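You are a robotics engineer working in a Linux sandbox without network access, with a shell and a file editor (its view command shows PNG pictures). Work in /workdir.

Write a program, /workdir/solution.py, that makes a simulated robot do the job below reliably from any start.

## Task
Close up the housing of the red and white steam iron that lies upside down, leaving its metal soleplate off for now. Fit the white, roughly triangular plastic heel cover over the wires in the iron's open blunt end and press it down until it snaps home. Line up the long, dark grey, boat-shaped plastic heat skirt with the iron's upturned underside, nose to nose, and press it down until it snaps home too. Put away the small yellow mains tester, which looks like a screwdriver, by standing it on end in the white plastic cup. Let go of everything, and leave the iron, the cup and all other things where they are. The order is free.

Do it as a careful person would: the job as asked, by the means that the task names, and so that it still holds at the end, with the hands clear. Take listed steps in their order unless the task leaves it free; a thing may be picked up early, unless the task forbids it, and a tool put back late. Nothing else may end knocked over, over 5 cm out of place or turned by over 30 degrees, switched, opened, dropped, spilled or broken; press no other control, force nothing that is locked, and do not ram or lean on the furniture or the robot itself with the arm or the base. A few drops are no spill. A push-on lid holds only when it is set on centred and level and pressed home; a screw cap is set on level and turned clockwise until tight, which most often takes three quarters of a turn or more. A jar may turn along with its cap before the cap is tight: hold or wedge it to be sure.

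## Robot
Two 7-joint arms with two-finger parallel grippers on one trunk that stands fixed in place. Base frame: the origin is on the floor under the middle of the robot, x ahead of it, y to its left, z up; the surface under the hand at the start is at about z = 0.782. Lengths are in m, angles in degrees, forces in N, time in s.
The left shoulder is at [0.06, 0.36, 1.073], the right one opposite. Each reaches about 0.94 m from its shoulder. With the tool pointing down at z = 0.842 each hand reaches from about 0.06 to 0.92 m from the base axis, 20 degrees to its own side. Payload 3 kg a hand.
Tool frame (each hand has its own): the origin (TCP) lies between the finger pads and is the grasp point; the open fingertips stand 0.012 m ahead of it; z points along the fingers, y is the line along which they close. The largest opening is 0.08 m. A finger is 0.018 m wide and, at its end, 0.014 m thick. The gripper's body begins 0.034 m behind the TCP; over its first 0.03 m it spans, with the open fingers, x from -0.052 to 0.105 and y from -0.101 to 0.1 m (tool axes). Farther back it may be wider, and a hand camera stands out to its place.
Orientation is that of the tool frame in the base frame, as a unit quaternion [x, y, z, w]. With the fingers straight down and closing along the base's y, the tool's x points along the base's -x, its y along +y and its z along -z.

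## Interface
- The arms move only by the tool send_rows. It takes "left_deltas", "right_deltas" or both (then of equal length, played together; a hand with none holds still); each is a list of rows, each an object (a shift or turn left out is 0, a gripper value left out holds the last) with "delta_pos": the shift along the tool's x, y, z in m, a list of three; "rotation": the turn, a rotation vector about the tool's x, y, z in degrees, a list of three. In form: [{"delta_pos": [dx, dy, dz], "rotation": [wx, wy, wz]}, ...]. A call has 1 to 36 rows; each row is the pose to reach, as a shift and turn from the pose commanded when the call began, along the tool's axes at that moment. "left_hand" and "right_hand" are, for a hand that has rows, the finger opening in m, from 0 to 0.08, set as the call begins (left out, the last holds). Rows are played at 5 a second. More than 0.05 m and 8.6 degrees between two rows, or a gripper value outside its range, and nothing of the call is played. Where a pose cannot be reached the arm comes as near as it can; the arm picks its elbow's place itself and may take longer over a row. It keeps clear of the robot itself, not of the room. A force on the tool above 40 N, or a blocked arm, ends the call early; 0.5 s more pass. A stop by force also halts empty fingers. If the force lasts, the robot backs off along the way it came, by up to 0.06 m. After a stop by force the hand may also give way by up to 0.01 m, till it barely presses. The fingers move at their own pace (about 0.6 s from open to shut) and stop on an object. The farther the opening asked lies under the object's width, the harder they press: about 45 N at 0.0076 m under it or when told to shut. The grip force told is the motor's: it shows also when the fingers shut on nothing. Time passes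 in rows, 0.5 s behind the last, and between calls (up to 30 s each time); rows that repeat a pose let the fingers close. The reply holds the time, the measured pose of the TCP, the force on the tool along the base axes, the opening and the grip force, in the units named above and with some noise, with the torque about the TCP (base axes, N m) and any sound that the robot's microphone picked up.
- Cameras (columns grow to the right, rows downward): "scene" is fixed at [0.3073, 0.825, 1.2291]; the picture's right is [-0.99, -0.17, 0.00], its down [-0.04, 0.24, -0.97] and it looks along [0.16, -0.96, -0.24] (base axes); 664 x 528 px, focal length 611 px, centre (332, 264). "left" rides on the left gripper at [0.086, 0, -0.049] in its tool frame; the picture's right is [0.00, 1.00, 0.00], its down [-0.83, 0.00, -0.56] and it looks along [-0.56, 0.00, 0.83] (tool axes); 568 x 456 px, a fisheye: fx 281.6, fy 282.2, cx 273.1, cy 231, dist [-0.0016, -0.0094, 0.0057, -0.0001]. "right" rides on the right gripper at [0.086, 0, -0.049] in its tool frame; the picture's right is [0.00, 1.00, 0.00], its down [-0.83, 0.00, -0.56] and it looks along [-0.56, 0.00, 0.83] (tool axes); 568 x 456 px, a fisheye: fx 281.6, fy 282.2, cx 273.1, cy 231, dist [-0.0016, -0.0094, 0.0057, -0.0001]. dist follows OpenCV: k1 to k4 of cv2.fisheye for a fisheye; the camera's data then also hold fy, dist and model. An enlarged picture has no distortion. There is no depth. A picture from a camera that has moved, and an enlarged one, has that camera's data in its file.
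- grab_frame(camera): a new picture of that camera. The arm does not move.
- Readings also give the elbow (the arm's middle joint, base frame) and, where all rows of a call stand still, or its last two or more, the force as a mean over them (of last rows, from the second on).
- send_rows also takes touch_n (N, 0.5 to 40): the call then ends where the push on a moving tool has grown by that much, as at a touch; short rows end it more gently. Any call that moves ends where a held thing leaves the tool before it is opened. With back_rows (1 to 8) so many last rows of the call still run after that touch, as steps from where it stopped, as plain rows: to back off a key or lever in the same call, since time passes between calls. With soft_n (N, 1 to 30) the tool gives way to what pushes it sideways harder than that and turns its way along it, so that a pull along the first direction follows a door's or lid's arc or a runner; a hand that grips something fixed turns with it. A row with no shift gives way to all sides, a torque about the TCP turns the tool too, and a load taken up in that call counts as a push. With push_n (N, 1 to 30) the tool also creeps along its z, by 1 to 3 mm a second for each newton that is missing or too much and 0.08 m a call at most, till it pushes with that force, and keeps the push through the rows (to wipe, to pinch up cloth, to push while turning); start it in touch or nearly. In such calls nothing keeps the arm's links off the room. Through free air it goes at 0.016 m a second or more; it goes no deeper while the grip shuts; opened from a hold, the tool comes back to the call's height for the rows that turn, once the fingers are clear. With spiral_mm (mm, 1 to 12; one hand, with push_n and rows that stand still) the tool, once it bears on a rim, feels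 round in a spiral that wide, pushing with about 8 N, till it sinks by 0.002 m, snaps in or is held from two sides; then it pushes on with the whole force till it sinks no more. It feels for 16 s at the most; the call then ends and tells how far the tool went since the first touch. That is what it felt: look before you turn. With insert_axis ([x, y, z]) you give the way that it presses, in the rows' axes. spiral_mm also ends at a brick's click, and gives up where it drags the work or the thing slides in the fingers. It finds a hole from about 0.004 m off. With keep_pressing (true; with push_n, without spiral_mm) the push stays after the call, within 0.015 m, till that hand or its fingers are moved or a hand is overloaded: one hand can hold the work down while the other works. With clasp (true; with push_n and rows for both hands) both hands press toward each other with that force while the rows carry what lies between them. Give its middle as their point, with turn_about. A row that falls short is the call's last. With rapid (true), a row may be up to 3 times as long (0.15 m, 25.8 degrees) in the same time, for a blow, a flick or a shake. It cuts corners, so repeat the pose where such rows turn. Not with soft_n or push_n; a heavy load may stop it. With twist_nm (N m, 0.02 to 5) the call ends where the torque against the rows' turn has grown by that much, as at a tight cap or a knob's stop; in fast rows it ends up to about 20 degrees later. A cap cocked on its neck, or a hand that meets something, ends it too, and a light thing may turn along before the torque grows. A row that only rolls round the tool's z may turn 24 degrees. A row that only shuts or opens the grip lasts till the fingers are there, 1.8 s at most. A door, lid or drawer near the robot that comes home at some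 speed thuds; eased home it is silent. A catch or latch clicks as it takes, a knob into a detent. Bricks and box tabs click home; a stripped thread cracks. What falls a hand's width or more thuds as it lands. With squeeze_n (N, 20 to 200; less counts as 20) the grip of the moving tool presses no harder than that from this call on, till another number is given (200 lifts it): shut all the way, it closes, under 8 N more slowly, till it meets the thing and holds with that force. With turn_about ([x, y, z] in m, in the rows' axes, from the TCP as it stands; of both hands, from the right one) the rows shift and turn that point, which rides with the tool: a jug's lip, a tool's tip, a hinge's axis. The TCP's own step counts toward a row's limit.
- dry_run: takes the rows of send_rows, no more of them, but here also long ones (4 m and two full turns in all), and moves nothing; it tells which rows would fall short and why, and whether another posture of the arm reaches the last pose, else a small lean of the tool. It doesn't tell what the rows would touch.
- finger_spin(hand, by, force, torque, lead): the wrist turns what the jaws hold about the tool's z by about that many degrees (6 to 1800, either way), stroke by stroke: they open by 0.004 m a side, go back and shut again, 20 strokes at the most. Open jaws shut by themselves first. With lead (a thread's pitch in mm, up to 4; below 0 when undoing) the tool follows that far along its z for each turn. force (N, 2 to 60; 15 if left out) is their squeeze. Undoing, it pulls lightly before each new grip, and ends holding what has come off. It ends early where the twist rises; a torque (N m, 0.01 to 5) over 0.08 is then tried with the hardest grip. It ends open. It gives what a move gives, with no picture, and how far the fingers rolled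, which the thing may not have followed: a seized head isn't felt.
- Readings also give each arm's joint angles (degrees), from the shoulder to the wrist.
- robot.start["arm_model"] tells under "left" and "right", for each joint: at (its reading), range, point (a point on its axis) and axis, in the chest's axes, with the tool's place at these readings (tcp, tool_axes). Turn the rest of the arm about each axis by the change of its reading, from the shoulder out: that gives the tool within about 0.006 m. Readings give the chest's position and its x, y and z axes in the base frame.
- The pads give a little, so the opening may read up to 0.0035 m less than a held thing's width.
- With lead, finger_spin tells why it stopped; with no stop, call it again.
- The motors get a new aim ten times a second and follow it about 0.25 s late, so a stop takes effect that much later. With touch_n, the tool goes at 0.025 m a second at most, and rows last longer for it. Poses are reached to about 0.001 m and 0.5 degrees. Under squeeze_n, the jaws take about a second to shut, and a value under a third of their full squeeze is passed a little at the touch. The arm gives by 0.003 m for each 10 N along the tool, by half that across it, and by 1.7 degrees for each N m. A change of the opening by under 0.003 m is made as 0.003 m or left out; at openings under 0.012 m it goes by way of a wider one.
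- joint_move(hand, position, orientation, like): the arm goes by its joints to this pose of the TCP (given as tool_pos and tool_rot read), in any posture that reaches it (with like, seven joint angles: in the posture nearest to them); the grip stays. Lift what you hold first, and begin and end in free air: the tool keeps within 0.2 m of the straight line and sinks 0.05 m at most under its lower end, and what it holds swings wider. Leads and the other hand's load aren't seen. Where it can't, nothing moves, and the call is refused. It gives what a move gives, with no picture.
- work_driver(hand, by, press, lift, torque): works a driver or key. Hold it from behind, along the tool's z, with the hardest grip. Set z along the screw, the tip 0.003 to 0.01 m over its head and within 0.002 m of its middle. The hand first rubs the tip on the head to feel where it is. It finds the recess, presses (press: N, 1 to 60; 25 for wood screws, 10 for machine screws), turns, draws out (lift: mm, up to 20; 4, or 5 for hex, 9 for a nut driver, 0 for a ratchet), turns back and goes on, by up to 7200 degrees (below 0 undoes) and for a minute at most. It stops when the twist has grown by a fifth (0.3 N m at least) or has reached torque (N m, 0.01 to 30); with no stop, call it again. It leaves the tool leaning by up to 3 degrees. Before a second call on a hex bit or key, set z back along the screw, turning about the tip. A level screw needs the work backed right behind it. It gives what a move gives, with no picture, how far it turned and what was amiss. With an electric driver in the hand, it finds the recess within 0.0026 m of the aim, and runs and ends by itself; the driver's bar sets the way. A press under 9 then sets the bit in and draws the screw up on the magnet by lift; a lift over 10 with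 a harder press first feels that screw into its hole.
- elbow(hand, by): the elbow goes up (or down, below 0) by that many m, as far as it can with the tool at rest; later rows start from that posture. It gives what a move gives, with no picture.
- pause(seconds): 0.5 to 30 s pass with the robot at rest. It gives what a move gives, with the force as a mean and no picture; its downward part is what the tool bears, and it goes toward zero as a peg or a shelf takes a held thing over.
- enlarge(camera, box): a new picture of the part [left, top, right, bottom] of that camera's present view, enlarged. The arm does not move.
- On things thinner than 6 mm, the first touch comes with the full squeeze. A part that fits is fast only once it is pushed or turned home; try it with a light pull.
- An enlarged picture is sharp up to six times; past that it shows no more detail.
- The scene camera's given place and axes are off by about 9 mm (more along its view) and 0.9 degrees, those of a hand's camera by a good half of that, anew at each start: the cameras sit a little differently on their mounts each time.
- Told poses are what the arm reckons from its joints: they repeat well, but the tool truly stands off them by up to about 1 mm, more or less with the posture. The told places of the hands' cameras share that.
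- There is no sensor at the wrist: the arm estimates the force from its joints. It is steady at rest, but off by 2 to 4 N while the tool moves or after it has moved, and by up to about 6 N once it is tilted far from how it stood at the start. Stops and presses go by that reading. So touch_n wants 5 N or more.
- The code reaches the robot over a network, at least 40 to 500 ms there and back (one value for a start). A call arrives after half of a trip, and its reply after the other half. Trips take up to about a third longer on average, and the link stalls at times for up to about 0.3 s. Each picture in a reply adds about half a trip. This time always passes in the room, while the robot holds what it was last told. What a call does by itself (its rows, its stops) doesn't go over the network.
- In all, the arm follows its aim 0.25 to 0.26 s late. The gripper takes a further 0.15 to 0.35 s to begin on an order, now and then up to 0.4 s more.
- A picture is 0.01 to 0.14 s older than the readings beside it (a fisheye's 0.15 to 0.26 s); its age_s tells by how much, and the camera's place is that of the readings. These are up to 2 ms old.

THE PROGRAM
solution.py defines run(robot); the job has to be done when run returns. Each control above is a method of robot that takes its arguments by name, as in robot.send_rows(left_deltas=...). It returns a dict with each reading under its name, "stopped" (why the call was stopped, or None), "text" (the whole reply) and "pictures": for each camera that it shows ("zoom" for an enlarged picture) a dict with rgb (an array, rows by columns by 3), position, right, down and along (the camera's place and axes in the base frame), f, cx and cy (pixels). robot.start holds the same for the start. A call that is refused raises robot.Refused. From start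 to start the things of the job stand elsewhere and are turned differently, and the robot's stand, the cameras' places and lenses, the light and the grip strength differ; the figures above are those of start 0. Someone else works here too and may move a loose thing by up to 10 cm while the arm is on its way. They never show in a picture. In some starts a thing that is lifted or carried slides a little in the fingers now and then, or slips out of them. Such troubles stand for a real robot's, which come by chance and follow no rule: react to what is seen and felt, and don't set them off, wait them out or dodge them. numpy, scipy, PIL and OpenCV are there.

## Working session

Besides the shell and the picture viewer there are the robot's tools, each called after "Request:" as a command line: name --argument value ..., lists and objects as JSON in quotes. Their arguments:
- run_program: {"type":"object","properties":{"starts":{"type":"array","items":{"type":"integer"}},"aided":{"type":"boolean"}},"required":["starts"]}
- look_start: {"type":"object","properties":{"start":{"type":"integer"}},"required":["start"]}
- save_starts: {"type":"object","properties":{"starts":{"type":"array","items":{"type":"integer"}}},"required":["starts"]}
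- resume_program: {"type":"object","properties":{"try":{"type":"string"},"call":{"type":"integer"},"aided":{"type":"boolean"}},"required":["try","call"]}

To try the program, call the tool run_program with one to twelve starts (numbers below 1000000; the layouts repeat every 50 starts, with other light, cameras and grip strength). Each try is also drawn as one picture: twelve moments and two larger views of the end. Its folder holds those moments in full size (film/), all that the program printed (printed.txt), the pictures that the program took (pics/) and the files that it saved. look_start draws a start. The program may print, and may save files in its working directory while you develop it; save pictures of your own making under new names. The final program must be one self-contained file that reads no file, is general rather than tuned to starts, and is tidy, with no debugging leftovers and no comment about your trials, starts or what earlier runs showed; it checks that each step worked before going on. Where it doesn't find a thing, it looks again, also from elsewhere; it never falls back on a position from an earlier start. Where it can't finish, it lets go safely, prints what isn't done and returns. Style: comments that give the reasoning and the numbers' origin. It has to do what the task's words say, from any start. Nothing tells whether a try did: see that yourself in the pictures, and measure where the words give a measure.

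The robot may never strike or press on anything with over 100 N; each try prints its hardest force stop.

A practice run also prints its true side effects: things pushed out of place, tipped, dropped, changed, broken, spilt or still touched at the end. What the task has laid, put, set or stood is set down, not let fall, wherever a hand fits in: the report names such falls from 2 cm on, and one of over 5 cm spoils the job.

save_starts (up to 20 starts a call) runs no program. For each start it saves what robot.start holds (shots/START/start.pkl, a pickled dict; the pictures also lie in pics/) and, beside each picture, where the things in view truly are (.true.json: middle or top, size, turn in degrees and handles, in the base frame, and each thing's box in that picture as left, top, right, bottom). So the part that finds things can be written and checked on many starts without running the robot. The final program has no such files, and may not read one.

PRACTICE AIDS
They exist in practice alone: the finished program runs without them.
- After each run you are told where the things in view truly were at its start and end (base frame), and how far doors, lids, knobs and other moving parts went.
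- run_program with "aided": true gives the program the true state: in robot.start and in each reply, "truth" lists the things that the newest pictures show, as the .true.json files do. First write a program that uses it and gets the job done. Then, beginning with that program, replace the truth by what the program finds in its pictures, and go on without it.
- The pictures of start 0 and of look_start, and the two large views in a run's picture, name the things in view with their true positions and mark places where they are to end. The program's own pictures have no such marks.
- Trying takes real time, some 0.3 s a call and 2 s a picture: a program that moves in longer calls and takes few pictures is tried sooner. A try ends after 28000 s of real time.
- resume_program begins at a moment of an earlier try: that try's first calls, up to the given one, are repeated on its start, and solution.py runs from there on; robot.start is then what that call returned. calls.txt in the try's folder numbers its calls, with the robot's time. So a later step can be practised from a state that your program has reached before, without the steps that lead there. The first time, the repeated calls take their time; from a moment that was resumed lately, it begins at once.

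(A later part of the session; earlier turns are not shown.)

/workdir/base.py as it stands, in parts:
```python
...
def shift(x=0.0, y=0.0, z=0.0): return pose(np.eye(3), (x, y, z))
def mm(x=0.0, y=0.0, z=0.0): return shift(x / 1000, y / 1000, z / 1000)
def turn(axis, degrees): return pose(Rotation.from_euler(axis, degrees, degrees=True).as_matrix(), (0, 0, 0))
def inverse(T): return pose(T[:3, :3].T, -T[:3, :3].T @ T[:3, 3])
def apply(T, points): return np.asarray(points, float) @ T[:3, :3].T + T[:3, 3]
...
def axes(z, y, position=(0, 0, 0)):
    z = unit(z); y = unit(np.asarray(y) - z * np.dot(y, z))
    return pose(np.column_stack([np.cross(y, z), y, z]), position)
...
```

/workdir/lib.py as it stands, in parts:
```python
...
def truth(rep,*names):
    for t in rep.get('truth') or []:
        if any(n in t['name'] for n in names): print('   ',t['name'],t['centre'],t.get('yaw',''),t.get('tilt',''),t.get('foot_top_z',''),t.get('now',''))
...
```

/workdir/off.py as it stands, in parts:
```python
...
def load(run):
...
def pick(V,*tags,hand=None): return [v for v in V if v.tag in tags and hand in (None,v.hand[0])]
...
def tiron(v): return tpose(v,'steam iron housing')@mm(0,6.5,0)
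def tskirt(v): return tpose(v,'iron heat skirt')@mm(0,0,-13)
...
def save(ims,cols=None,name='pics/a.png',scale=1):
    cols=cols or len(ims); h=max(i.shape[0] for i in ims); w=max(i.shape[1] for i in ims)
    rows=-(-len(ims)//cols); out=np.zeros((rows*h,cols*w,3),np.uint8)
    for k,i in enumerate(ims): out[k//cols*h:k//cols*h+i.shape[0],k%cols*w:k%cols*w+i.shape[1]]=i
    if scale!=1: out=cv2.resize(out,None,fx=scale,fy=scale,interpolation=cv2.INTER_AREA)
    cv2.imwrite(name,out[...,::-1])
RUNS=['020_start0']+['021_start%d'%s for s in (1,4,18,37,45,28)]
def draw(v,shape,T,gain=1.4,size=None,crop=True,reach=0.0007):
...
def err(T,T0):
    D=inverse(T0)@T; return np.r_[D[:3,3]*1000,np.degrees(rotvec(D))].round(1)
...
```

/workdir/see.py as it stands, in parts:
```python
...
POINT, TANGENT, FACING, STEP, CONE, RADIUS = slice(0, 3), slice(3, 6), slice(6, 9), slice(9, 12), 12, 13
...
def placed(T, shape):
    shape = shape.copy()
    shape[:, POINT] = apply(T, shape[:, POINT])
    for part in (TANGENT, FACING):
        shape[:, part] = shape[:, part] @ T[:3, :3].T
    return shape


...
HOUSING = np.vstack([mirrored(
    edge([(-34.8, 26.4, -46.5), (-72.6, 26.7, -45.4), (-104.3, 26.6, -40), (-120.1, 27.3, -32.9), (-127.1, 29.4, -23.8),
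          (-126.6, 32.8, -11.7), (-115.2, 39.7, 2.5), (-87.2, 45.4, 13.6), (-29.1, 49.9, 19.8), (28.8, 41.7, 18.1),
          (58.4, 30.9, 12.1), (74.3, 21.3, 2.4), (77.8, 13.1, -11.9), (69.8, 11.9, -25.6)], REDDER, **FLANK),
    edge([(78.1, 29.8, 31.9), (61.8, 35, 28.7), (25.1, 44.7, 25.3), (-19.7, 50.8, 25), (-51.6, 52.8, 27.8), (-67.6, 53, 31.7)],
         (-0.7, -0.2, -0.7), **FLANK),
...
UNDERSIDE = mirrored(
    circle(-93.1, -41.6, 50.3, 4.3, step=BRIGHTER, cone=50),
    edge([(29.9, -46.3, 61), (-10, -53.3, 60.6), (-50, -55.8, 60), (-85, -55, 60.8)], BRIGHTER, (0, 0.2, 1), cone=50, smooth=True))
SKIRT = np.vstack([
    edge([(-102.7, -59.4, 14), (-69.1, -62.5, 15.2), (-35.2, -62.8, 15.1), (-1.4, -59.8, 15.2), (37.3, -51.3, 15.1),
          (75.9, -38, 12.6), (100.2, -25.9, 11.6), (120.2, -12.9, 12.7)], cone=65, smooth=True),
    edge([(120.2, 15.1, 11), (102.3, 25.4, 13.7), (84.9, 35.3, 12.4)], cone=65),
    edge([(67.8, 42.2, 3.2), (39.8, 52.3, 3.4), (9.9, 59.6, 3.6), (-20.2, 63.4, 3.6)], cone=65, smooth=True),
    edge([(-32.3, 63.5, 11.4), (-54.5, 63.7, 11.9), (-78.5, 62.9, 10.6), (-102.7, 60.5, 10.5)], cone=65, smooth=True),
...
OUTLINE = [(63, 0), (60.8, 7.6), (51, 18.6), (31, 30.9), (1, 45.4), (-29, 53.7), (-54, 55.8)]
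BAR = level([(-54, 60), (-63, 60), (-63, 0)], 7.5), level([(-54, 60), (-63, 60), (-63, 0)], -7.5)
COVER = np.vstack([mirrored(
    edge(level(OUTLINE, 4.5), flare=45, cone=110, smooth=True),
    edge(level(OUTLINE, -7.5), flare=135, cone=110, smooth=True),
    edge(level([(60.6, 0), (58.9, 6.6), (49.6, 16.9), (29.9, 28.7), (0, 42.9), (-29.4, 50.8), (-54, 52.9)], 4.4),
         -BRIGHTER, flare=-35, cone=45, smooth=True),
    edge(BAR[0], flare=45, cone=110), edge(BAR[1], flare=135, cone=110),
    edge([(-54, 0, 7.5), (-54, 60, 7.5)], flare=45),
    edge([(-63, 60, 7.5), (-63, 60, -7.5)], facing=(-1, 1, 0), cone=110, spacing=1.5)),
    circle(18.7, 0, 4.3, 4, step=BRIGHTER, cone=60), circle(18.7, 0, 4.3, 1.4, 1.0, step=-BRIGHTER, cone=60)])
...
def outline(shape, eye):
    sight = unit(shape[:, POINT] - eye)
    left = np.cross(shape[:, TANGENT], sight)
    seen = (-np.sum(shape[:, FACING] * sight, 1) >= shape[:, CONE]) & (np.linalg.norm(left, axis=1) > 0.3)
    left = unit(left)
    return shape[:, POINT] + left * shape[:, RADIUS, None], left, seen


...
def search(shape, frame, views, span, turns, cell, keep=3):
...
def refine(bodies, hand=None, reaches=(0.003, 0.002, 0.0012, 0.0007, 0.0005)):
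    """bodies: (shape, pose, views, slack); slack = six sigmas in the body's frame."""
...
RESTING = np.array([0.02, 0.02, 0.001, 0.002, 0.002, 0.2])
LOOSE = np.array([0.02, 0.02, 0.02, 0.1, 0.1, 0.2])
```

```bash
cd /workdir && cat > t.py <<'E'
exec(open('off.py').read())
FULL=np.vstack([HOUSING,UNDERSIDE])
for run in RUNS+['022_start25']:
    V=load(run); print(run)
    B=pick(V,'iron')+pick(V,'pregrip')[-1:]; v=B[0]
    (I,S),q=refine([(FULL,tiron(v),B,RESTING),(SKIRT,tskirt(v),B,RESTING)],'right'); print('  first ',err(I,tiron(v)),err(S,tskirt(v)),q,refine.shifts[1]*1000)
    for tag in ('hover','laid','snapped'):
        K=pick(V,tag)[:2]; v=K[0]; t=v.truth
        S0=tskirt(v)
        (I1,S1),q=refine([(HOUSING,I,K,RESTING),(SKIRT,S0,K,LOOSE)],'right'); sd=refine.sd
        print('  %-7s'%tag,err(S1,I1),err(S1,I),'truth',err(S0,tiron(v))[[0,1,2,5]],q)
    K=pick(V,'snapped')
    (I1,S1),q=refine([(HOUSING,I,K,RESTING),(SKIRT,S0,K,LOOSE)],'right'); print('  all    ',err(S1,I1),err(S1,I))
E
python t.py
```

```text
020_start0
  first  [-0.6  0.6  0.6  0.   0.2 -0. ] [-0.5  0.5  0.4  0.   0.1  0.2] [0.73 0.77] [-0.83  0.53 -2.23]
  hover   [18.5  0.5 73.   0.2  0.2  0.2] [18.9  0.1 72.7  0.2  0.3  0.1] truth [19.1 -0.2 73.   0. ] [0.77 0.71]
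  laid    [19.   0.3 61.2 -0.  -0.   0.1] [19.6  0.1 61.9 -0.   0.1  0.2] truth [19.1 -0.2 62.   0. ] [0.77 0.68]
  snapped [18.5  0.3 60.9  0.2 -0.   0.1] [19.2  0.  61.1  0.2  0.1  0.1] truth [19.1 -0.2 61.   0. ] [0.85 0.72]
  all     [18.4 -0.  60.8  0.2 -0.   0. ] [19.2  0.3 61.2  0.2  0.   0.2]
021_start1
  first  [-0.6 -0.7  0.6  0.   0.  -0.3] [-0.5 -0.7  0.6  0.   0.   0. ] [0.74 0.77] [-1.12  0.67 -1.84]
  hover   [18.6  0.2 73.1  0.1  0.   0.3] [18.7 -0.4 72.7  0.1  0.1  0.1] truth [18.2 -0.6 73.   0. ] [0.77 0.7 ]
  laid    [18.8  1.4 61.4 -0.2 -0.2  0.4] [19.   0.4 62.3 -0.2 -0.2  0.3] truth [19.1 -0.2 62.   0. ] [0.79 0.67]
  snapped [18.5  0.6 60.9  0.2 -0.2  0.3] [19.1  0.4 61.3  0.2 -0.1  0.3] truth [19.1 -0.2 61.   0. ] [0.84 0.73]
  all     [18.4  0.1 60.9  0.1 -0.2  0.2] [19.1  0.7 61.4  0.1 -0.2  0.4]
021_start4
  first  [-0.5  0.3 -0.  -0.   0.1 -0. ] [-0.3  0.1 -0.3  0.   0.1  0.2] [0.74 0.71] [-1.77 -0.56 -1.85]
  hover   [18.6 11.6 60.7  1.3 -0.4  1.3] [18.9 11.  60.1  1.3 -0.3  1.3] truth [18.7 10.6 60.   1. ] [0.8  0.67]
  laid    [19.  10.8 61.1 -0.1  0.1  1. ] [19.1 10.3 60.6 -0.1  0.1  1. ] truth [19.1  9.7 61.   1. ] [0.8  0.65]
  snapped [19.   9.8 60.8  0.1  0.   0.8] [19.4  9.4 60.5  0.1  0.1  0.8] truth [19.1  9.7 61.   1. ] [0.86 0.71]
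  all     [18.9  9.5 60.6  0.2  0.   0.8] [19.4  9.7 60.5  0.2  0.   0.9]
021_start18
  first  [ 0.6  1.6  0.8  0.   0.  -0.1] [ 0.3  1.8  0.6  0.  -0.   0.2] [0.73 0.77] [-0.55 -0.38 -1.73]
  hover   [17.5  0.6 73.2 -0.4 -0.1  0.1] [17.6 -0.7 73.  -0.4 -0.  -0. ] truth [18.2 -0.6 73.   0. ] [0.78 0.76]
  laid    [18.5  1.6 62.3 -0.9  0.1  0.3] [18.4 -0.  62.  -0.9  0.2  0. ] truth [18.7  0.7 62.   0. ] [0.78 0.63]
  snapped [18.4  1.  60.7  0.4 -0.1  0.2] [18.8 -0.1 60.9  0.4 -0.   0.1] truth [19.1 -0.2 61.   0. ] [0.83 0.73]
  all     [18.4  0.2 60.7  0.3 -0.   0.2] [18.7  0.1 61.1  0.3 -0.   0.2]
021_start37
  first  [ 0.1  0.8  0.7 -0.   0.1 -0.2] [0.  1.  0.7 0.  0.  0.1] [0.73 0.78] [ 0.16  0.37 -1.03]
  hover   [19.1 -0.1 74.  -1.4  0.4 -0.3] [18.5 -1.  71.9 -1.4  0.4 -0.3] truth [18.6 -1.5 72.   0. ] [0.79 0.6 ]
  laid    [18.7  1.7 61.9 -0.3  0.1  0.5] [19.1  0.6 62.5 -0.3  0.1  0.4] truth [18.7  0.7 62.   0. ] [0.8  0.69]
  snapped [18.6  0.5 61.1  0.2 -0.1  0.2] [18.8  0.4 61.2  0.2 -0.1  0.2] truth [19.1 -0.2 61.   0. ] [0.85 0.72]
  all     [18.5  0.2 61.1  0.2 -0.1  0.2] [18.7  0.5 61.4  0.2 -0.1  0.3]
021_start45
  first  [-0.1 -0.2  0.3 -0.   0.  -0.1] [-0.2 -0.   0.3  0.   0.   0.1] [0.75 0.78] [ 1.09  0.13 -0.56]
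  hover   [17.6 -0.4 71.4  0.2  0.2 -0. ] [17.7 -1.3 71.1  0.2  0.3 -0.3] truth [17.7 -1.9 71.   0. ] [0.8 0.7]
  laid    [18.3  2.1 61.5 -0.1 -0.1  0.6] [18.7 -0.  62.2 -0.1 -0.1  0.2] truth [19.6  1.1 62.   0. ] [0.82 0.68]
  snapped [18.4  0.7 60.8  0.4 -0.   0.3] [19.3 -0.4 61.1  0.4 -0.   0.1] truth [18.7  0.7 61.   0. ] [0.86 0.74]
  all     [18.4  0.5 60.9  0.3 -0.1  0.3] [19.  -0.2 61.3  0.3 -0.1  0.1]
021_start28
  first  [-1.7  0.   0.6  0.   0.1 -0.2] [-1.8 -0.4  0.3  0.   0.1  0. ] [0.74 0.77] [-0.49  0.31 -1.84]
  hover   [19.1 -1.2 72.6 -0.3  0.1  0.1] [19.3 -2.3 72.3 -0.3  0.2  0. ] truth [19.  -2.4 72.   0. ] [0.77 0.69]
  laid    [19.7 -1.1 61.6  0.4  0.4 -0.1] [19.6 -1.8 61.9  0.4  0.4 -0.1] truth [19.9 -2.  62.   0. ] [0.78 0.65]
  snapped [20.7 -1.6 60.4  0.3 -0.  -0.4] [21.7 -1.8 60.5  0.3  0.  -0.3] truth [20.8 -1.6 61.   0. ] [0.84 0.74]
  all     [20.7 -2.  60.3  0.4 -0.1 -0.4] [21.4 -1.7 60.5  0.4 -0.  -0.3]
022_start25
  first  [ 0.1  0.   0.  -0.   0.  -0.1] [ 0.2  0.1  0.  -0.  -0.1  0.1] [0.74 0.74] [ 0.47 -0.42  0.05]
  hover   [17.8  0.5 73.7 -0.4  0.2  0.1] [17.4 -0.5 73.  -0.5  0.3 -0. ] truth [18.2 -0.6 73.   0. ] [0.8  0.67]
  laid    [19.1  1.6 61.9 -0.3 -0.1  0.5] [18.9 -0.6 62.3 -0.4 -0.   0.1] truth [20.   0.2 62.   0. ] [0.79 0.64]
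  snapped [18.9  1.  61.4 -0.1 -0.1  0.2] [19.  -0.8 61.7 -0.1 -0.  -0.1] truth [19.1 -0.2 61.   0. ] [0.85 0.73]
  all     [18.7  0.2 60.9  0.3 -0.1  0.1] [18.7 -0.7 61.4  0.3 -0.1 -0.1]
```

```bash
cd /workdir
cat > t.py <<'E'
exec(open('off.py').read())
def leaning(lean, x, y, z):
    a = np.radians(lean); return axes((0, -np.sin(a), -np.cos(a)), (-1, 0, 0), np.array([x, y, z]) / 1000)
OLD=turn('y',-90); a=np.radians(20)
GA=OLD@axes((-1, 0, 0), (0, np.cos(a), np.sin(a)), (0.008, -0.037, -0.015)); GB=OLD@leaning(35, 0, 4, 64)
SEAT=mm(18.6,0.2,61)
PADS=turn('x',90)
HELD=np.array([0.004,0.004,0.004,0.05,0.05,0.05])
def inhand(shape,tool,G,views,hand):
    F=tool@PADS; rel=inverse(F)@tool@inverse(G)
    c=search(placed(rel,shape),F,views,0.02,np.arange(-21,22,3),0.002)
    r=[refine([(shape,T@rel,views,HELD)],hand) for T in c]
    return max(r,key=lambda q:q[1][0])
for run in RUNS+['022_start25']:
    V=load(run); print(run)
    for tag,hands,G,h in (('inleft','l',GA,'l'),('present','l',GA,'l'),('present',None,GA,'l'),('handed','r',GB,'r'),('handed',None,GB,'r'),('behind','r',GB,'r'),('near','r',GB,'r'),('near',None,GB,'r')):
        K=pick(V,tag,hand=hands)
        if not K: continue
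        tool=pick(V,tag,hand=h)[0].tool
        (C,),q=inhand(COVER,tool,G,K,'left' if h=='l' else 'right'); s='  %-8s %-4s'%(tag,hands)+str(err(C,tool@inverse(G)))+' %.2f'%q[0]+str((refine.sd[:6]*[1000,1000,1000,57,57,57]).round(1))
        if tag in ('behind','near'):
            (S,),q=refine([(SKIRT,tskirt(K[0]),K[:1],RESTING)],'right'); I=S@inverse(SEAT); s+=' rel'+str(err(C@OLD,I))+' truth'+str((apply(inverse(tiron(K[0])),K[0].truth['iron heel cover']['centre'])*1000).round(1))
        print(s)
    for K in (pick(V,'closed',hand='r'),pick(V,'closed'),pick(V,'done')):
        if K:
            I=tiron(K[0]); (S,C),q=refine([(SKIRT,I@SEAT,K,RESTING),(COVER,I@mm(-146.5,0,2)@inverse(OLD),K,HELD)],'right'); print('  closed',err(C@OLD,S@inverse(SEAT)),q)
E
python t.py
```

```text
020_start0
  inleft   l   [ 0.8  0.6 -0.2 -0.8  0.6 -0.6] 0.78[0.3 0.3 0.6 0.7 0.6 0.3]
  present  l   [ 3.5  0.2 -0.8  2.2 -1.2 -0.8] 0.67[0.3 0.3 0.6 0.9 0.5 0.3]
  present  None[ 3.  -0.2 -4.  -0.1  2.5 -0.9] 0.58[0.2 0.3 0.3 0.2 0.3 0.2]
  handed   r   [12.6  0.2 -5.3  0.   4.1  0.2] 0.54[1.  1.1 0.6 0.2 0.6 1.7]
  handed   None[ 2.1  1.4  0.2 -0.2 -0.2 -0.4] 0.65[1.  0.4 0.4 0.2 0.3 0.1]
  behind   r   [12.  -0.4 -4.6  0.3  3.7 -0.6] 0.57[1.2 1.2 0.3 0.2 0.2 1.2] rel[-175.2   -0.7   26.8   -0.7    3.2   -0.7] truth[-169.8    1.1   37. ]
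  near     r   [ 4.4 -8.  -5.  -0.1  4.3 -0.3] 0.64[0.9 1.  0.3 0.2 0.2 1.3] rel[-159.8   -9.4    8.9   -0.3    4.3    0.1] truth[-154.6   -0.9   12. ]
  near     None[ 3.4 -9.1 -0.7  0.   0.3 -0.3] 0.58[0.7 0.7 0.3 0.2 0.2 0.6] rel[-155.4  -10.4    9.9   -0.4    0.3   -0. ] truth[-154.6   -0.9   12. ]
  closed [-150.3   -0.6    1.6   -1.1    2.9   -0.2] [0.72 0.7 ]
  closed [-147.3    1.     3.2    0.3    0.    -0.2] [0.72 0.61]
021_start1
  inleft   l   [ 0.9  0.4 -0.6  1.6 -0.3 -2.2] 0.67[0.2 0.3 0.9 1.1 0.8 0.2]
  present  l   [ 4.1 -0.2 -5.9 -0.5 -0.2 -1.9] 0.58[0.2 0.3 0.6 0.9 0.7 0.2]
  present  None[ 1.5 -0.7  1.   0.2  0.3 -1.2] 0.57[0.3 0.3 0.4 0.2 0.3 0.2]
  handed   r   [15.2 -2.9 -3.7  1.5  3.  -0.2] 0.56[1.5 1.7 0.3 0.2 0.2 2.3]
  handed   None[ 0.9 -0.7 -0.1  0.6 -0.2 -1.7] 0.63[0.4 0.3 0.6 0.2 0.6 0.2]
  behind   r   [15.5 -2.7 -3.3  1.8  2.5  0.1] 0.54[1.1 1.1 0.4 0.3 0.3 1.2] rel[-173.5   -1.8   23.9    0.2    2.2   -1.9] truth[-169.9   -1.1   39. ]
  near     r   [15.7 -2.6 -3.9  1.6  2.9  0.4] 0.52[1.1 1.3 0.4 0.2 0.3 1.5] rel[-158.3   -0.6   -5.1    0.5    3.1   -1.7] truth[-154.1    0.4   10. ]
  near     None[  2.8 -14.   -0.9   0.6   0.3  -1.5] 0.50[0.9 0.6 0.5 0.2 0.4 0.6] rel[-155.3  -12.1    7.8   -1.4    0.5   -0.6] truth[-154.1    0.4   10. ]
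  closed [-149.4    0.8    2.8   -1.2    2.    -0.3] [0.71 0.75]
  closed [-146.6    2.2    1.8    1.3   -0.6   -0.4] [0.71 0.47]
021_start4
  inleft   l   [ 0.9 -0.7 -1.9  1.5 -0.6 -1. ] 0.64[0.2 0.3 0.5 0.7 0.5 0.2]
021_start18
  inleft   l   [11.3  2.8 -5.7  3.9 -1.3 -1. ] 0.70[0.2 0.3 0.6 0.9 0.6 0.2]
  present  l   [13.5  2.8 -4.4  4.2 -1.5 -0.9] 0.63[0.2 0.3 0.5 0.9 0.5 0.2]
  present  None[ 3.4  0.9  0.6  0.1 -0.3 -1.9] 0.67[0.2 0.3 0.3 0.2 0.3 0.2]
  handed   r   [ 8.1  2.6 -3.8 -0.   2.8  0.4] 0.64[1.9 1.9 0.3 0.2 0.2 2.2]
  handed   None[ 2.5  2.  -0.  -0.5 -0.6 -1.6] 0.69[1.  0.4 0.4 0.2 0.2 0.1]
  behind   r   [ 6.6  1.6 -3.2 -0.4  2.5 -1.4] 0.67[0.9 1.  0.5 0.2 0.4 1.5] rel[-173.5   -0.1   32.1   -1.1    2.6    0.5] truth[-169.4    0.2   37. ]
  near     r   [11.2  1.3 -3.9  0.3  3.1 -1.4] 0.65[1.  1.1 0.4 0.2 0.3 1.2] rel[-160.2    0.     1.7   -1.4    2.8   -0.2] truth[-155.5    0.9    7. ]
  near     None[  5.6 -31.2  -1.2   0.    0.4  -0.9] 0.48[0.7 0.5 0.4 0.2 0.3 0.4] rel[-157.5  -32.5    7.2   -0.9    0.2    0.1] truth[-155.5    0.9    7. ]
  closed [-149.5   -1.     2.5   -0.1    2.1   -0.2] [0.7  0.67]
  closed [-146.9   -1.7    2.6    0.2   -0.3   -0.2] [0.7  0.51]
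021_start37
  inleft   l   [ 0.5  0.3 -0.2  0.1  0.2 -0.8] 0.67[0.2 0.3 0.5 0.6 0.4 0.2]
  present  l   [ 2.4  1.1 -0.4  1.3 -0.4 -0.4] 0.63[0.3 0.3 0.5 0.7 0.5 0.3]
  present  None[ 2.1  0.7  0.3  0.4 -0.1 -0.7] 0.58[0.2 0.3 0.3 0.2 0.3 0.2]
  handed   r   [15.4  0.  -1.2  0.2 -0.4  0.5] 0.45[1.  1.  0.3 0.2 0.2 1.4]
  handed   None[ 1.6  2.  -0.3 -0.   0.1 -0.8] 0.61[1.  0.4 0.4 0.2 0.3 0.1]
  behind   r   [15.8  0.3 -0.3 -0.8  0.3  0.8] 0.44[1.  1.1 0.4 0.2 0.4 1.4] rel[-171.6   -0.2   22.6    1.2    0.3    0.6] truth[-170.7    0.7   37. ]
  near     r   [ 15.8 -22.5   0.2   0.5  -0.3 -20.5] 0.47[1.2 1.2 0.3 0.3 0.3 1.5] rel[-155.5  -25.4   -3.2  -20.8   -0.4   -0.4] truth[-155.6   -1.3   11. ]
  near     None[  4.2 -10.   -0.7  -0.3   0.   -1.4] 0.53[0.6 0.5 0.6 0.2 0.5 0.7] rel[-156.5  -12.9    8.4   -1.6   -0.1    0.3] truth[-155.6   -1.3   11. ]
  closed [-151.5    0.3    2.6   -1.3    4.    -0.3] [0.72 0.65]
  closed [-146.    -0.1    3.2   -0.2   -1.1   -0.2] [0.72 0.45]
021_start45
  inleft   l   [ 1.3  0.4 -1.2  1.7 -0.4 -0.9] 0.64[0.3 0.3 0.6 0.8 0.5 0.2]
021_start28
  inleft   l   [ -0.2  -4.1  21.7   5.3 -15.4  -1.8] 0.55[0.3 0.4 0.7 0.8 0.6 0.4]
  present  l   [ 4.7  0.2 -7.  -0.  -5.4 -1.9] 0.55[0.2 0.3 0.5 0.7 0.5 0.2]
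  present  None[ 2.6 -0.1 -0.9  0.1 -0.2 -1.7] 0.60[0.2 0.3 0.3 0.2 0.2 0.2]
  handed   r   [15.   0.3 -5.1  1.1  3.2  3.2] 0.57[1.4 1.7 0.3 0.2 0.2 2.3]
  handed   None[ 0.2 -0.4 -1.2  0.9  0.4 -1.4] 0.64[0.4 0.3 0.5 0.2 0.5 0.2]
  behind   r   [15.1  0.2 -4.4  1.2  2.7  3.1] 0.58[0.8 0.9 0.9 0.2 0.8 1.7] rel[-175.     0.8   23.8    3.3    2.7   -0.8] truth[-169.    -0.7   38. ]
  near     r   [13.6 -1.4 -5.1  1.   3.3  0.7] 0.57[0.7 0.7 0.3 0.2 0.3 0.8] rel[-162.3    0.2   -1.4    0.6    3.3   -0.4] truth[-155.5    0.9   12. ]
  near     None[  3.4 -10.9  -1.8   0.7   0.7  -1.7] 0.52[0.7 0.6 0.3 0.2 0.2 0.5] rel[-158.9   -9.2    8.8   -1.8    0.7   -0.1] truth[-155.5    0.9   12. ]
  closed [-151.6   -0.1    1.2   -1.2    2.1    0.2] [0.7  0.73]
  closed [-148.1    2.2    0.6    2.6   -1.2    0.3] [0.73 0.54]
022_start25
  inleft   l   [ 2.7 -0.1  0.6 -0.2  0.3 -1.2] 0.78[0.2 0.3 0.4 0.6 0.4 0.2]
  present  l   [ 3.  -0.5 -1.3  2.3 -1.6 -1.6] 0.77[0.2 0.3 0.6 0.9 0.6 0.3]
  present  None[ 2.4 -0.4  0.1  0.5 -0.4 -1.1] 0.61[0.2 0.3 0.3 0.2 0.3 0.2]
  handed   r   [ 8.8  1.  -2.1  0.6  1.3  0.5] 0.62[2.  1.9 0.3 0.2 0.2 2.2]
  handed   None[ 1.9  1.2 -1.8  0.   0.7 -0.7] 0.62[1.2 0.4 0.4 0.2 0.2 0.1]
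  behind   r   [ 7.5  0.  -1.5 -0.   1.4 -0.7] 0.58[1.  1.3 0.3 0.3 0.2 1.4] rel[-172.1   -0.3   31.3   -0.4    1.4    0.4] truth[-169.8    1.1   38. ]
  near     r   [ 6.4  0.1 -2.2  0.2  1.6 -0.9] 0.54[1.2 1.2 0.3 0.3 0.2 1.2] rel[-158.1   -2.7    5.8   -0.9    1.8   -0.2] truth[-156.    -0.4   11. ]
  near     None[-0.3 -7.  -1.5  0.8  0.9 -2.2] 0.50[0.7 0.7 0.3 0.2 0.2 0.5] rel[-157.4   -9.8   12.4   -2.3    1.1   -0.7] truth[-156.    -0.4   11. ]
  closed [-148.5   -0.5    1.1   -0.8    1.3    0.1] [0.66 0.67]
  closed [-147.4    0.6    3.7   -0.7    0.    -0.2] [0.65 0.47]
  closed [-146.1   -0.4    0.7   -0.3   -1.3   -0.3] [0.63 0.57]
```

```bash
cd /workdir && cat > ev.py <<'E'
exec(open('off.py').read())
def leaning(lean, x, y, z):
    a = np.radians(lean); return axes((0, -np.sin(a), -np.cos(a)), (-1, 0, 0), np.array([x, y, z]) / 1000)
OLD=turn('y',-90); a=np.radians(20)
GA=OLD@axes((-1, 0, 0), (0, np.cos(a), np.sin(a)), (0.008, -0.037, -0.015)); GB=OLD@leaning(35, 0, 4, 64)
SEAT=mm(18.6,0.2,61)
PADS=turn('x',90)
HELD=np.array([0.004,0.004,0.004,0.05,0.05,0.05])
def inhand(shape,tool,G,views,hand,slack=HELD):
    F=tool@PADS; rel=inverse(F)@tool@inverse(G)
    c=search(placed(rel,shape),F,views,0.02,np.arange(-21,22,3),0.002)
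    r=[refine([(shape,T@rel,views,slack)],hand) for T in c]
    return max(r,key=lambda q:q[1][0])
E
cat > t.py <<'E'
exec(open('ev.py').read())
ims=[]
for run in ('021_start1','021_start28'):
    V=load(run); K=pick(V,'handed'); tool=K[1].tool
    (C,),q=inhand(COVER,tool,GB,K,'right')
    ims+=[draw(K[1],COVER,C,size=600,gain=1),draw(K[0],COVER,shift(*refine.shifts[0])@C,size=600,gain=1)]
    v=pick(V,'inleft')[0]; ims.append(draw(v,COVER,v.tool@inverse(GA),size=600,gain=1))
save(ims,3)
E
python t.py
```

```text
(no output)
```

View /workdir/pics/a.png

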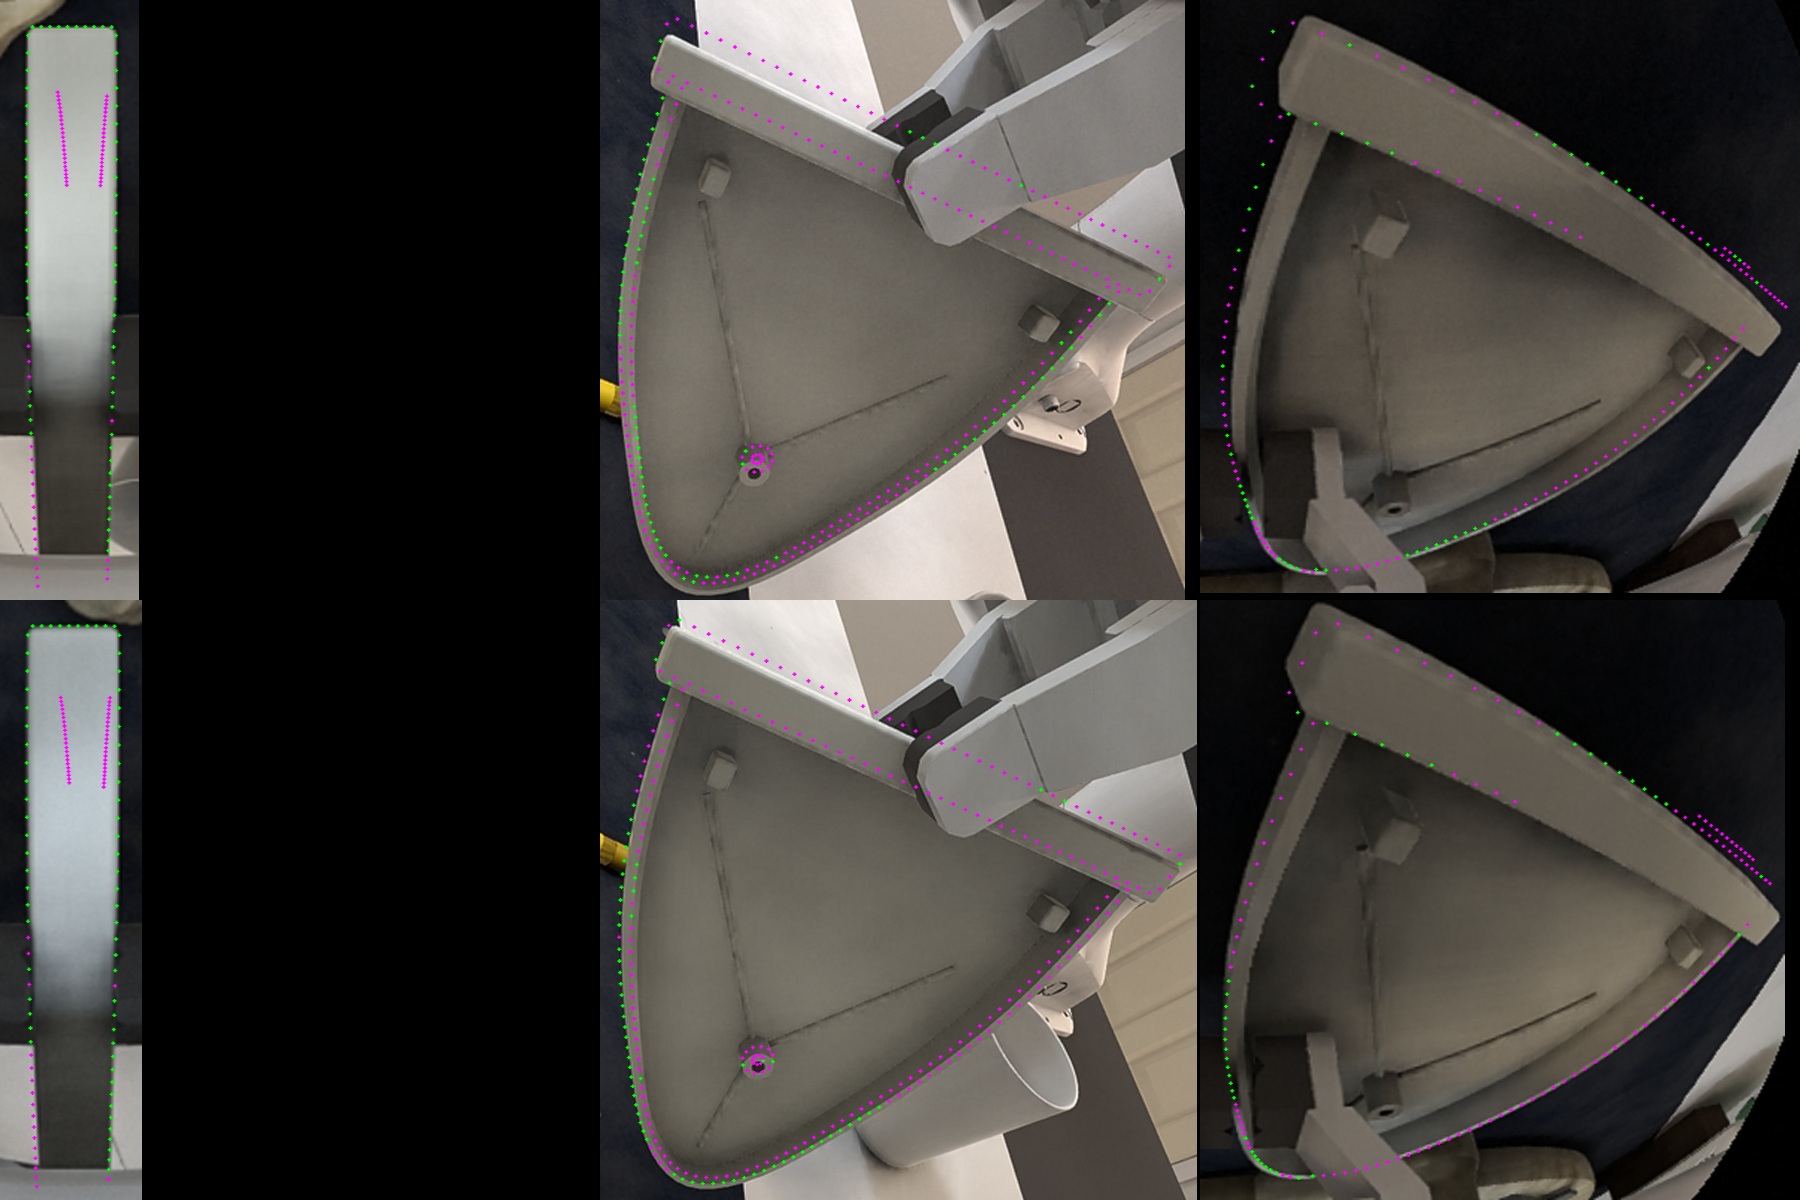

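```bash
cd /workdir && python - <<'E'
s=open('see.py').read()
s=s.replace('''    seen = (-np.sum(shape[:, FACING] * sight, 1) >= shape[:, CONE]) & (np.linalg.norm(left, axis=1) > 0.3)''','''    sine = np.linalg.norm(left, axis=1)
    seen = (-np.sum(shape[:, FACING] * sight, 1) >= shape[:, CONE] * np.where(shape[:, CONE] < 0, sine, 1) - 1e-9) & (sine > 0.4)''')
s=s.replace('cone=110','cone=125').replace("(-63, 60), (-63, 0)]","(-62.7, 60), (-62.7, 0)]").replace("[(-63, 60, 7.5), (-63, 60, -7.5)]","[(-62.7, 59.8, 7.5), (-62.7, 59.8, -7.5)]")
open('see.py','w').write(s)
s=open('ev.py').read()
s=s.replace("r=[refine([(shape,T@rel,views,slack)],hand) for T in c]","r=[refine([(shape,T@rel,views,slack)],hand) for T in [F]+c]; inhand.q=[x[1][0].round(2).item() for x in r]").replace("return max(r,key=lambda q:q[1][0])","return r[int(np.argmax(np.array(inhand.q)+np.r_[0.03,np.zeros(len(c))]))]")
s+="BYBAR=np.array([0.004,0.004,0.001,0.01,0.01,0.05]); BYWALL=np.array([0.004,0.0015,0.004,0.015,0.05,0.03])\n"
open('ev.py','w').write(s)
E
cat > t.py <<'E'
exec(open('ev.py').read())
for run in RUNS+['022_start25']:
    V=load(run); print(run)
    for tag,hands,G,h in (('inleft','l',GA,'l'),('present','l',GA,'l'),('present',None,GA,'l'),('handed','r',GB,'r'),('handed',None,GB,'r'),('behind','r',GB,'r'),('near','r',GB,'r')):
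        K=pick(V,tag,hand=hands)
        if not K: continue
        tool=pick(V,tag,hand=h)[0].tool
        (C,),q=inhand(COVER,tool,G,K,'left' if h=='l' else 'right',BYWALL if h=='l' else BYBAR); s='  %-8s %-4s'%(tag,hands)+str(err(C,tool@inverse(G)))+str(inhand.q)
        if tag in ('behind','near'):
            (S,),q=refine([(SKIRT,tskirt(K[0]),K[:1],RESTING)],'right'); I=S@inverse(SEAT); s+=' rel'+str(err(C@OLD,I))+' truth'+str((apply(inverse(tiron(K[0])),K[0].truth['iron heel cover']['centre'])*1000).round(1))
        print(s)
    for K in (pick(V,'closed',hand='r'),pick(V,'closed'),pick(V,'done')):
        if K:
            I=tiron(K[0]); (S,C),q=refine([(SKIRT,I@SEAT,K,RESTING),(COVER,I@mm(-146.5,0,2)@inverse(OLD),K,BYBAR)],'right'); print('  closed',err(C@OLD,S@inverse(SEAT)),q)
E
python t.py
```

```text
020_start0
  inleft   l   [ 0.6  0.3 -0.1 -0.3  0.4 -0.3][0.71, 0.71, 0.58, 0.35]
  present  l   [ 3.2  0.3  0.1  1.1 -0.4 -0.9][0.64, 0.68, 0.56, 0.47]
  present  None[ 2.5  0.1  1.1 -0.1  0.2 -0.3][0.65, 0.65, 0.52]
  handed   r   [ 0.5  0.4 -0.  -0.1 -0.  -1.4][0.76, 0.59]
  handed   None[ 1.8  1.3  0.1 -0.1 -0.1 -0.3][0.74, 0.74]
  behind   r   [ 3.1  0.5 -0.3 -0.6 -0.1 -1. ][0.83, 0.6, 0.57, 0.49] rel[-171.1    0.2   35.7   -1.    -0.5    0.1] truth[-169.8    1.1   37. ]
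  near     r   [ 2.2  1.1 -0.2  0.  -0.1 -0.2][0.76, 0.59, 0.53, 0.6] rel[-155.    -0.2   11.    -0.3   -0.1   -0. ] truth[-154.6   -0.9   12. ]
  closed [-147.    -0.2    2.    -0.5   -0.1   -0. ] [0.72 0.82]
  closed [-147.4    0.3    4.6   -0.8    0.1   -0.2] [0.72 0.5 ]
021_start1
  inleft   l   [ 0.4  0.3  0.5  0.5  0.1 -2.1][0.71, 0.39, 0.71, 0.63]
  present  l   [ 1.3 -0.3  0.9  0.3  0.5 -0.7][0.58, 0.58, 0.39, 0.49]
  present  None[ 1.3 -0.1  0.8  0.4  0.4 -0.5][0.64, 0.64, 0.25, 0.21]
  handed   r   [-0.7 -0.6 -0.5  0.1 -0.2 -1.7][0.72, 0.61]
  handed   None[ 1.1 -1.  -0.2  0.4 -0.1 -1.6][0.72, 0.71]
  behind   r   [ 1.9 -0.7 -0.4  0.1 -0.2 -1.1][0.77, 0.58, 0.53] rel[-170.7    0.2   37.5   -1.    -0.4   -0.2] truth[-169.9   -1.1   39. ]
  near     r   [-0.5  0.1 -0.3  0.4 -0.1 -0.8][0.66, 0.46, 0.55, 0.59] rel[-154.7    2.    11.1   -0.7    0.1   -0.5] truth[-154.1    0.4   10. ]
  closed [-147.     0.9    2.9   -0.7   -0.1   -0.1] [0.71 0.81]
  closed [-146.9    1.6    3.4    0.1   -0.3   -0.2] [0.71 0.54]
021_start4
  inleft   l   [ 0.6 -0.5 -0.8  0.1 -0.  -0.4][0.62, 0.63, 0.59, 0.6]
021_start18
  inleft   l   [-0.5  0.6  0.  -0.3 -0.3 -2. ][0.78, 0.62, 0.41, 0.78]
  present  l   [ 1.8  0.6  1.1 -0.2 -0.3 -2. ][0.67, 0.6, 0.5, 0.22]
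  present  None[ 2.3  0.9  1.  -0.1 -0.4 -1.5][0.69, 0.69, 0.56]
  handed   r   [ 0.7 -0.1 -0.4 -0.3 -0.1 -1.8][0.69, 0.7, 0.65]
  handed   None[ 2.   2.  -0.1 -0.3 -0.5 -1.4][0.6, 0.77, 0.25]
  behind   r   [ 2.8 -1.  -0.6 -0.5 -0.2 -0.9][0.74, 0.76, 0.41] rel[-170.8   -2.7   35.8   -0.7   -0.1    0.5] truth[-169.4    0.2   37. ]
  near     r   [12.2 -3.4 -0.2  0.1 -0.1 -5.8][0.59, 0.77, 0.48] rel[-156.5   -4.7    0.6   -5.8   -0.4   -0. ] truth[-155.5    0.9    7. ]
  closed [-147.2   -1.1    2.4    0.4    0.    -0.1] [0.7  0.77]
  closed [-147.1   -2.3    3.8   -0.6   -0.1   -0.2] [0.7  0.48]
021_start37
  inleft   l   [ 0.2  0.6  0.6 -0.   0.  -0.5][0.56, 0.56, 0.42, 0.46]
  present  l   [ 1.9  0.7  0.5  0.3  0.2 -0.3][0.6, 0.61, 0.5, 0.43]
  present  None[ 2.   0.8  0.3  0.5  0.  -0.4][0.62, 0.63, 0.52]
  handed   r   [ 0.7  1.2 -0.1 -0.1 -0.  -1.6][0.71, 0.56]
  handed   None[ 1.4  1.8 -0.1 -0.   0.1 -0.8][0.59, 0.69]
  behind   r   [ 2.  -1.9 -0.4 -0.5 -0.2 -0.4][0.71, 0.52, 0.6, 0.53] rel[-171.8   -2.5   36.3   -0.    -0.2    0.3] truth[-170.7    0.7   37. ]
  near     r   [ 2.1  1.5 -0.3 -0.  -0.1 -1.1][0.73, 0.58, 0.5, 0.43] rel[-156.1   -1.4   10.4   -1.3   -0.2    0.1] truth[-155.6   -1.3   11. ]
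  closed [-147.1    0.4    2.7   -0.9   -0.    -0.2] [0.72 0.76]
  closed [-146.8    0.7    5.2   -1.6   -0.3   -0.2] [0.72 0.47]
021_start45
  inleft   l   [ 0.8  0.3  0.   0.7 -0.5 -0.8][0.63, 0.62, 0.43, 0.45]
021_start28
  inleft   l   [ 0.5 -1.5 -0.8  0.7 -0.6 -1.7][0.64, 0.58, 0.66, 0.63]
  present  l   [ 0.6 -1.5 -0.1  0.2 -0.1 -0.5][0.57, 0.57, 0.5, 0.51]
  present  None[ 0.9 -1.3 -0.3  0.3 -0.2 -0.5][0.6, 0.6, 0.47, 0.6]
  handed   r   [-0.4 -0.7 -0.8  0.3 -0.3 -1.5][0.72, 0.54]
  handed   None[ 0.4 -0.6 -1.1  0.7  0.3 -1.3][0.72, 0.72, 0.27]
  behind   r   [ 1.3 -0.3 -0.8  0.1 -0.3 -0.7][0.78, 0.61, 0.44, 0.51] rel[-171.5    0.2   37.5   -0.5   -0.3    0.2] truth[-169.    -0.7   38. ]
  near     r   [ 1.   0.2 -0.9  0.2 -0.3 -0.3][0.74, 0.58, 0.41, 0.6] rel[-158.     1.9   11.2   -0.4   -0.3    0.4] truth[-155.5    0.9   12. ]
  closed [-148.8    0.5    1.5   -0.2   -0.5    0.5] [0.7  0.79]
  closed [-148.5    2.     1.3    2.2   -0.8    0.6] [0.73 0.52]
022_start25
  inleft   l   [ 2.4 -0.   1.1 -0.3  0.1 -1. ][0.68, 0.68, 0.36, 0.54]
  present  l   [ 2.2 -0.4  0.4  0.  -0.2 -0.9][0.66, 0.68, 0.57]
  present  None[ 2.2 -0.4  0.3  0.2 -0.3 -0.9][0.63, 0.64]
  handed   r   [-0.5  0.4 -0.4  0.4 -0.2 -1.7][0.7, 0.68]
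  handed   None[ 1.2  0.9 -0.4  0.1  0.  -0.8][0.72, 0.71]
  behind   r   [ 1.9  0.6 -0.5 -0.  -0.2 -0.8][0.77, 0.74, 0.54] rel[-171.     0.3   36.9   -0.6   -0.2    0.4] truth[-169.8    1.1   38. ]
  near     r   [ 1.2  0.6 -0.5  0.  -0.2 -1.1][0.69, 0.62, 0.4] rel[-156.4   -2.2   11.    -1.1    0.     0.1] truth[-156.    -0.4   11. ]
  closed [-147.    -0.2    1.4   -0.3   -0.     0.2] [0.66 0.7 ]
  closed [-147.1    0.4    3.6   -0.3   -0.1   -0. ] [0.65 0.45]
  closed [-146.4   -0.1    0.9   -0.3   -1.    -0.2] [0.63 0.6 ]
```

```bash
cd /workdir && for r in 4 45; do ls runs/021_start$r/film; tail -4 runs/021_start$r/calls.txt | cut -c1-260; tail -3 runs/021_start$r/printed.txt; done; python - <<'E'
import cv2,glob,numpy as np
ims=[]
for r in (4,45):
    f=sorted(glob.glob('runs/021_start%d/film/*'%r)); ims.append(np.hstack([cv2.resize(cv2.imread(x),(640,480)) for x in f[-3:]]))
cv2.imwrite('pics/a.png',np.vstack(ims))
E
```

```text
00_0s.png
01_13s.png
02_26s.png
03_39s.png
04_55s.png
05_72s.png
06_82s.png
07_93s.png
08_104s.png
09_117s.png
10_133s.png
11_142s.png
79 135.5 s send_rows
80 137.0 s send_rows
81 137.3 s grab_frame
82 141.5 s send_rows
press False 36.2 0.034 0.0085
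wall 0.0041
SETBACK 141.5 lost: stopped in row 16 (left hand): the held thing left the tool; the commanded pose is now the measured one
00_0s.png
01_11s.png
02_16s.png
03_27s.png
04_41s.png
05_55s.png
06_60s.png
07_73s.png
08_84s.png
09_96s.png
10_101s.png
11_109s.png
73 106.5 s send_rows
74 107.7 s send_rows
75 107.8 s grab_frame
76 109.1 s send_rows
press True 21.3 0.022 0.0056
wall 0.004
SETBACK 109.1 lost: stopped in row 4 (left hand): the held thing left the tool; the commanded pose is now the measured one
```

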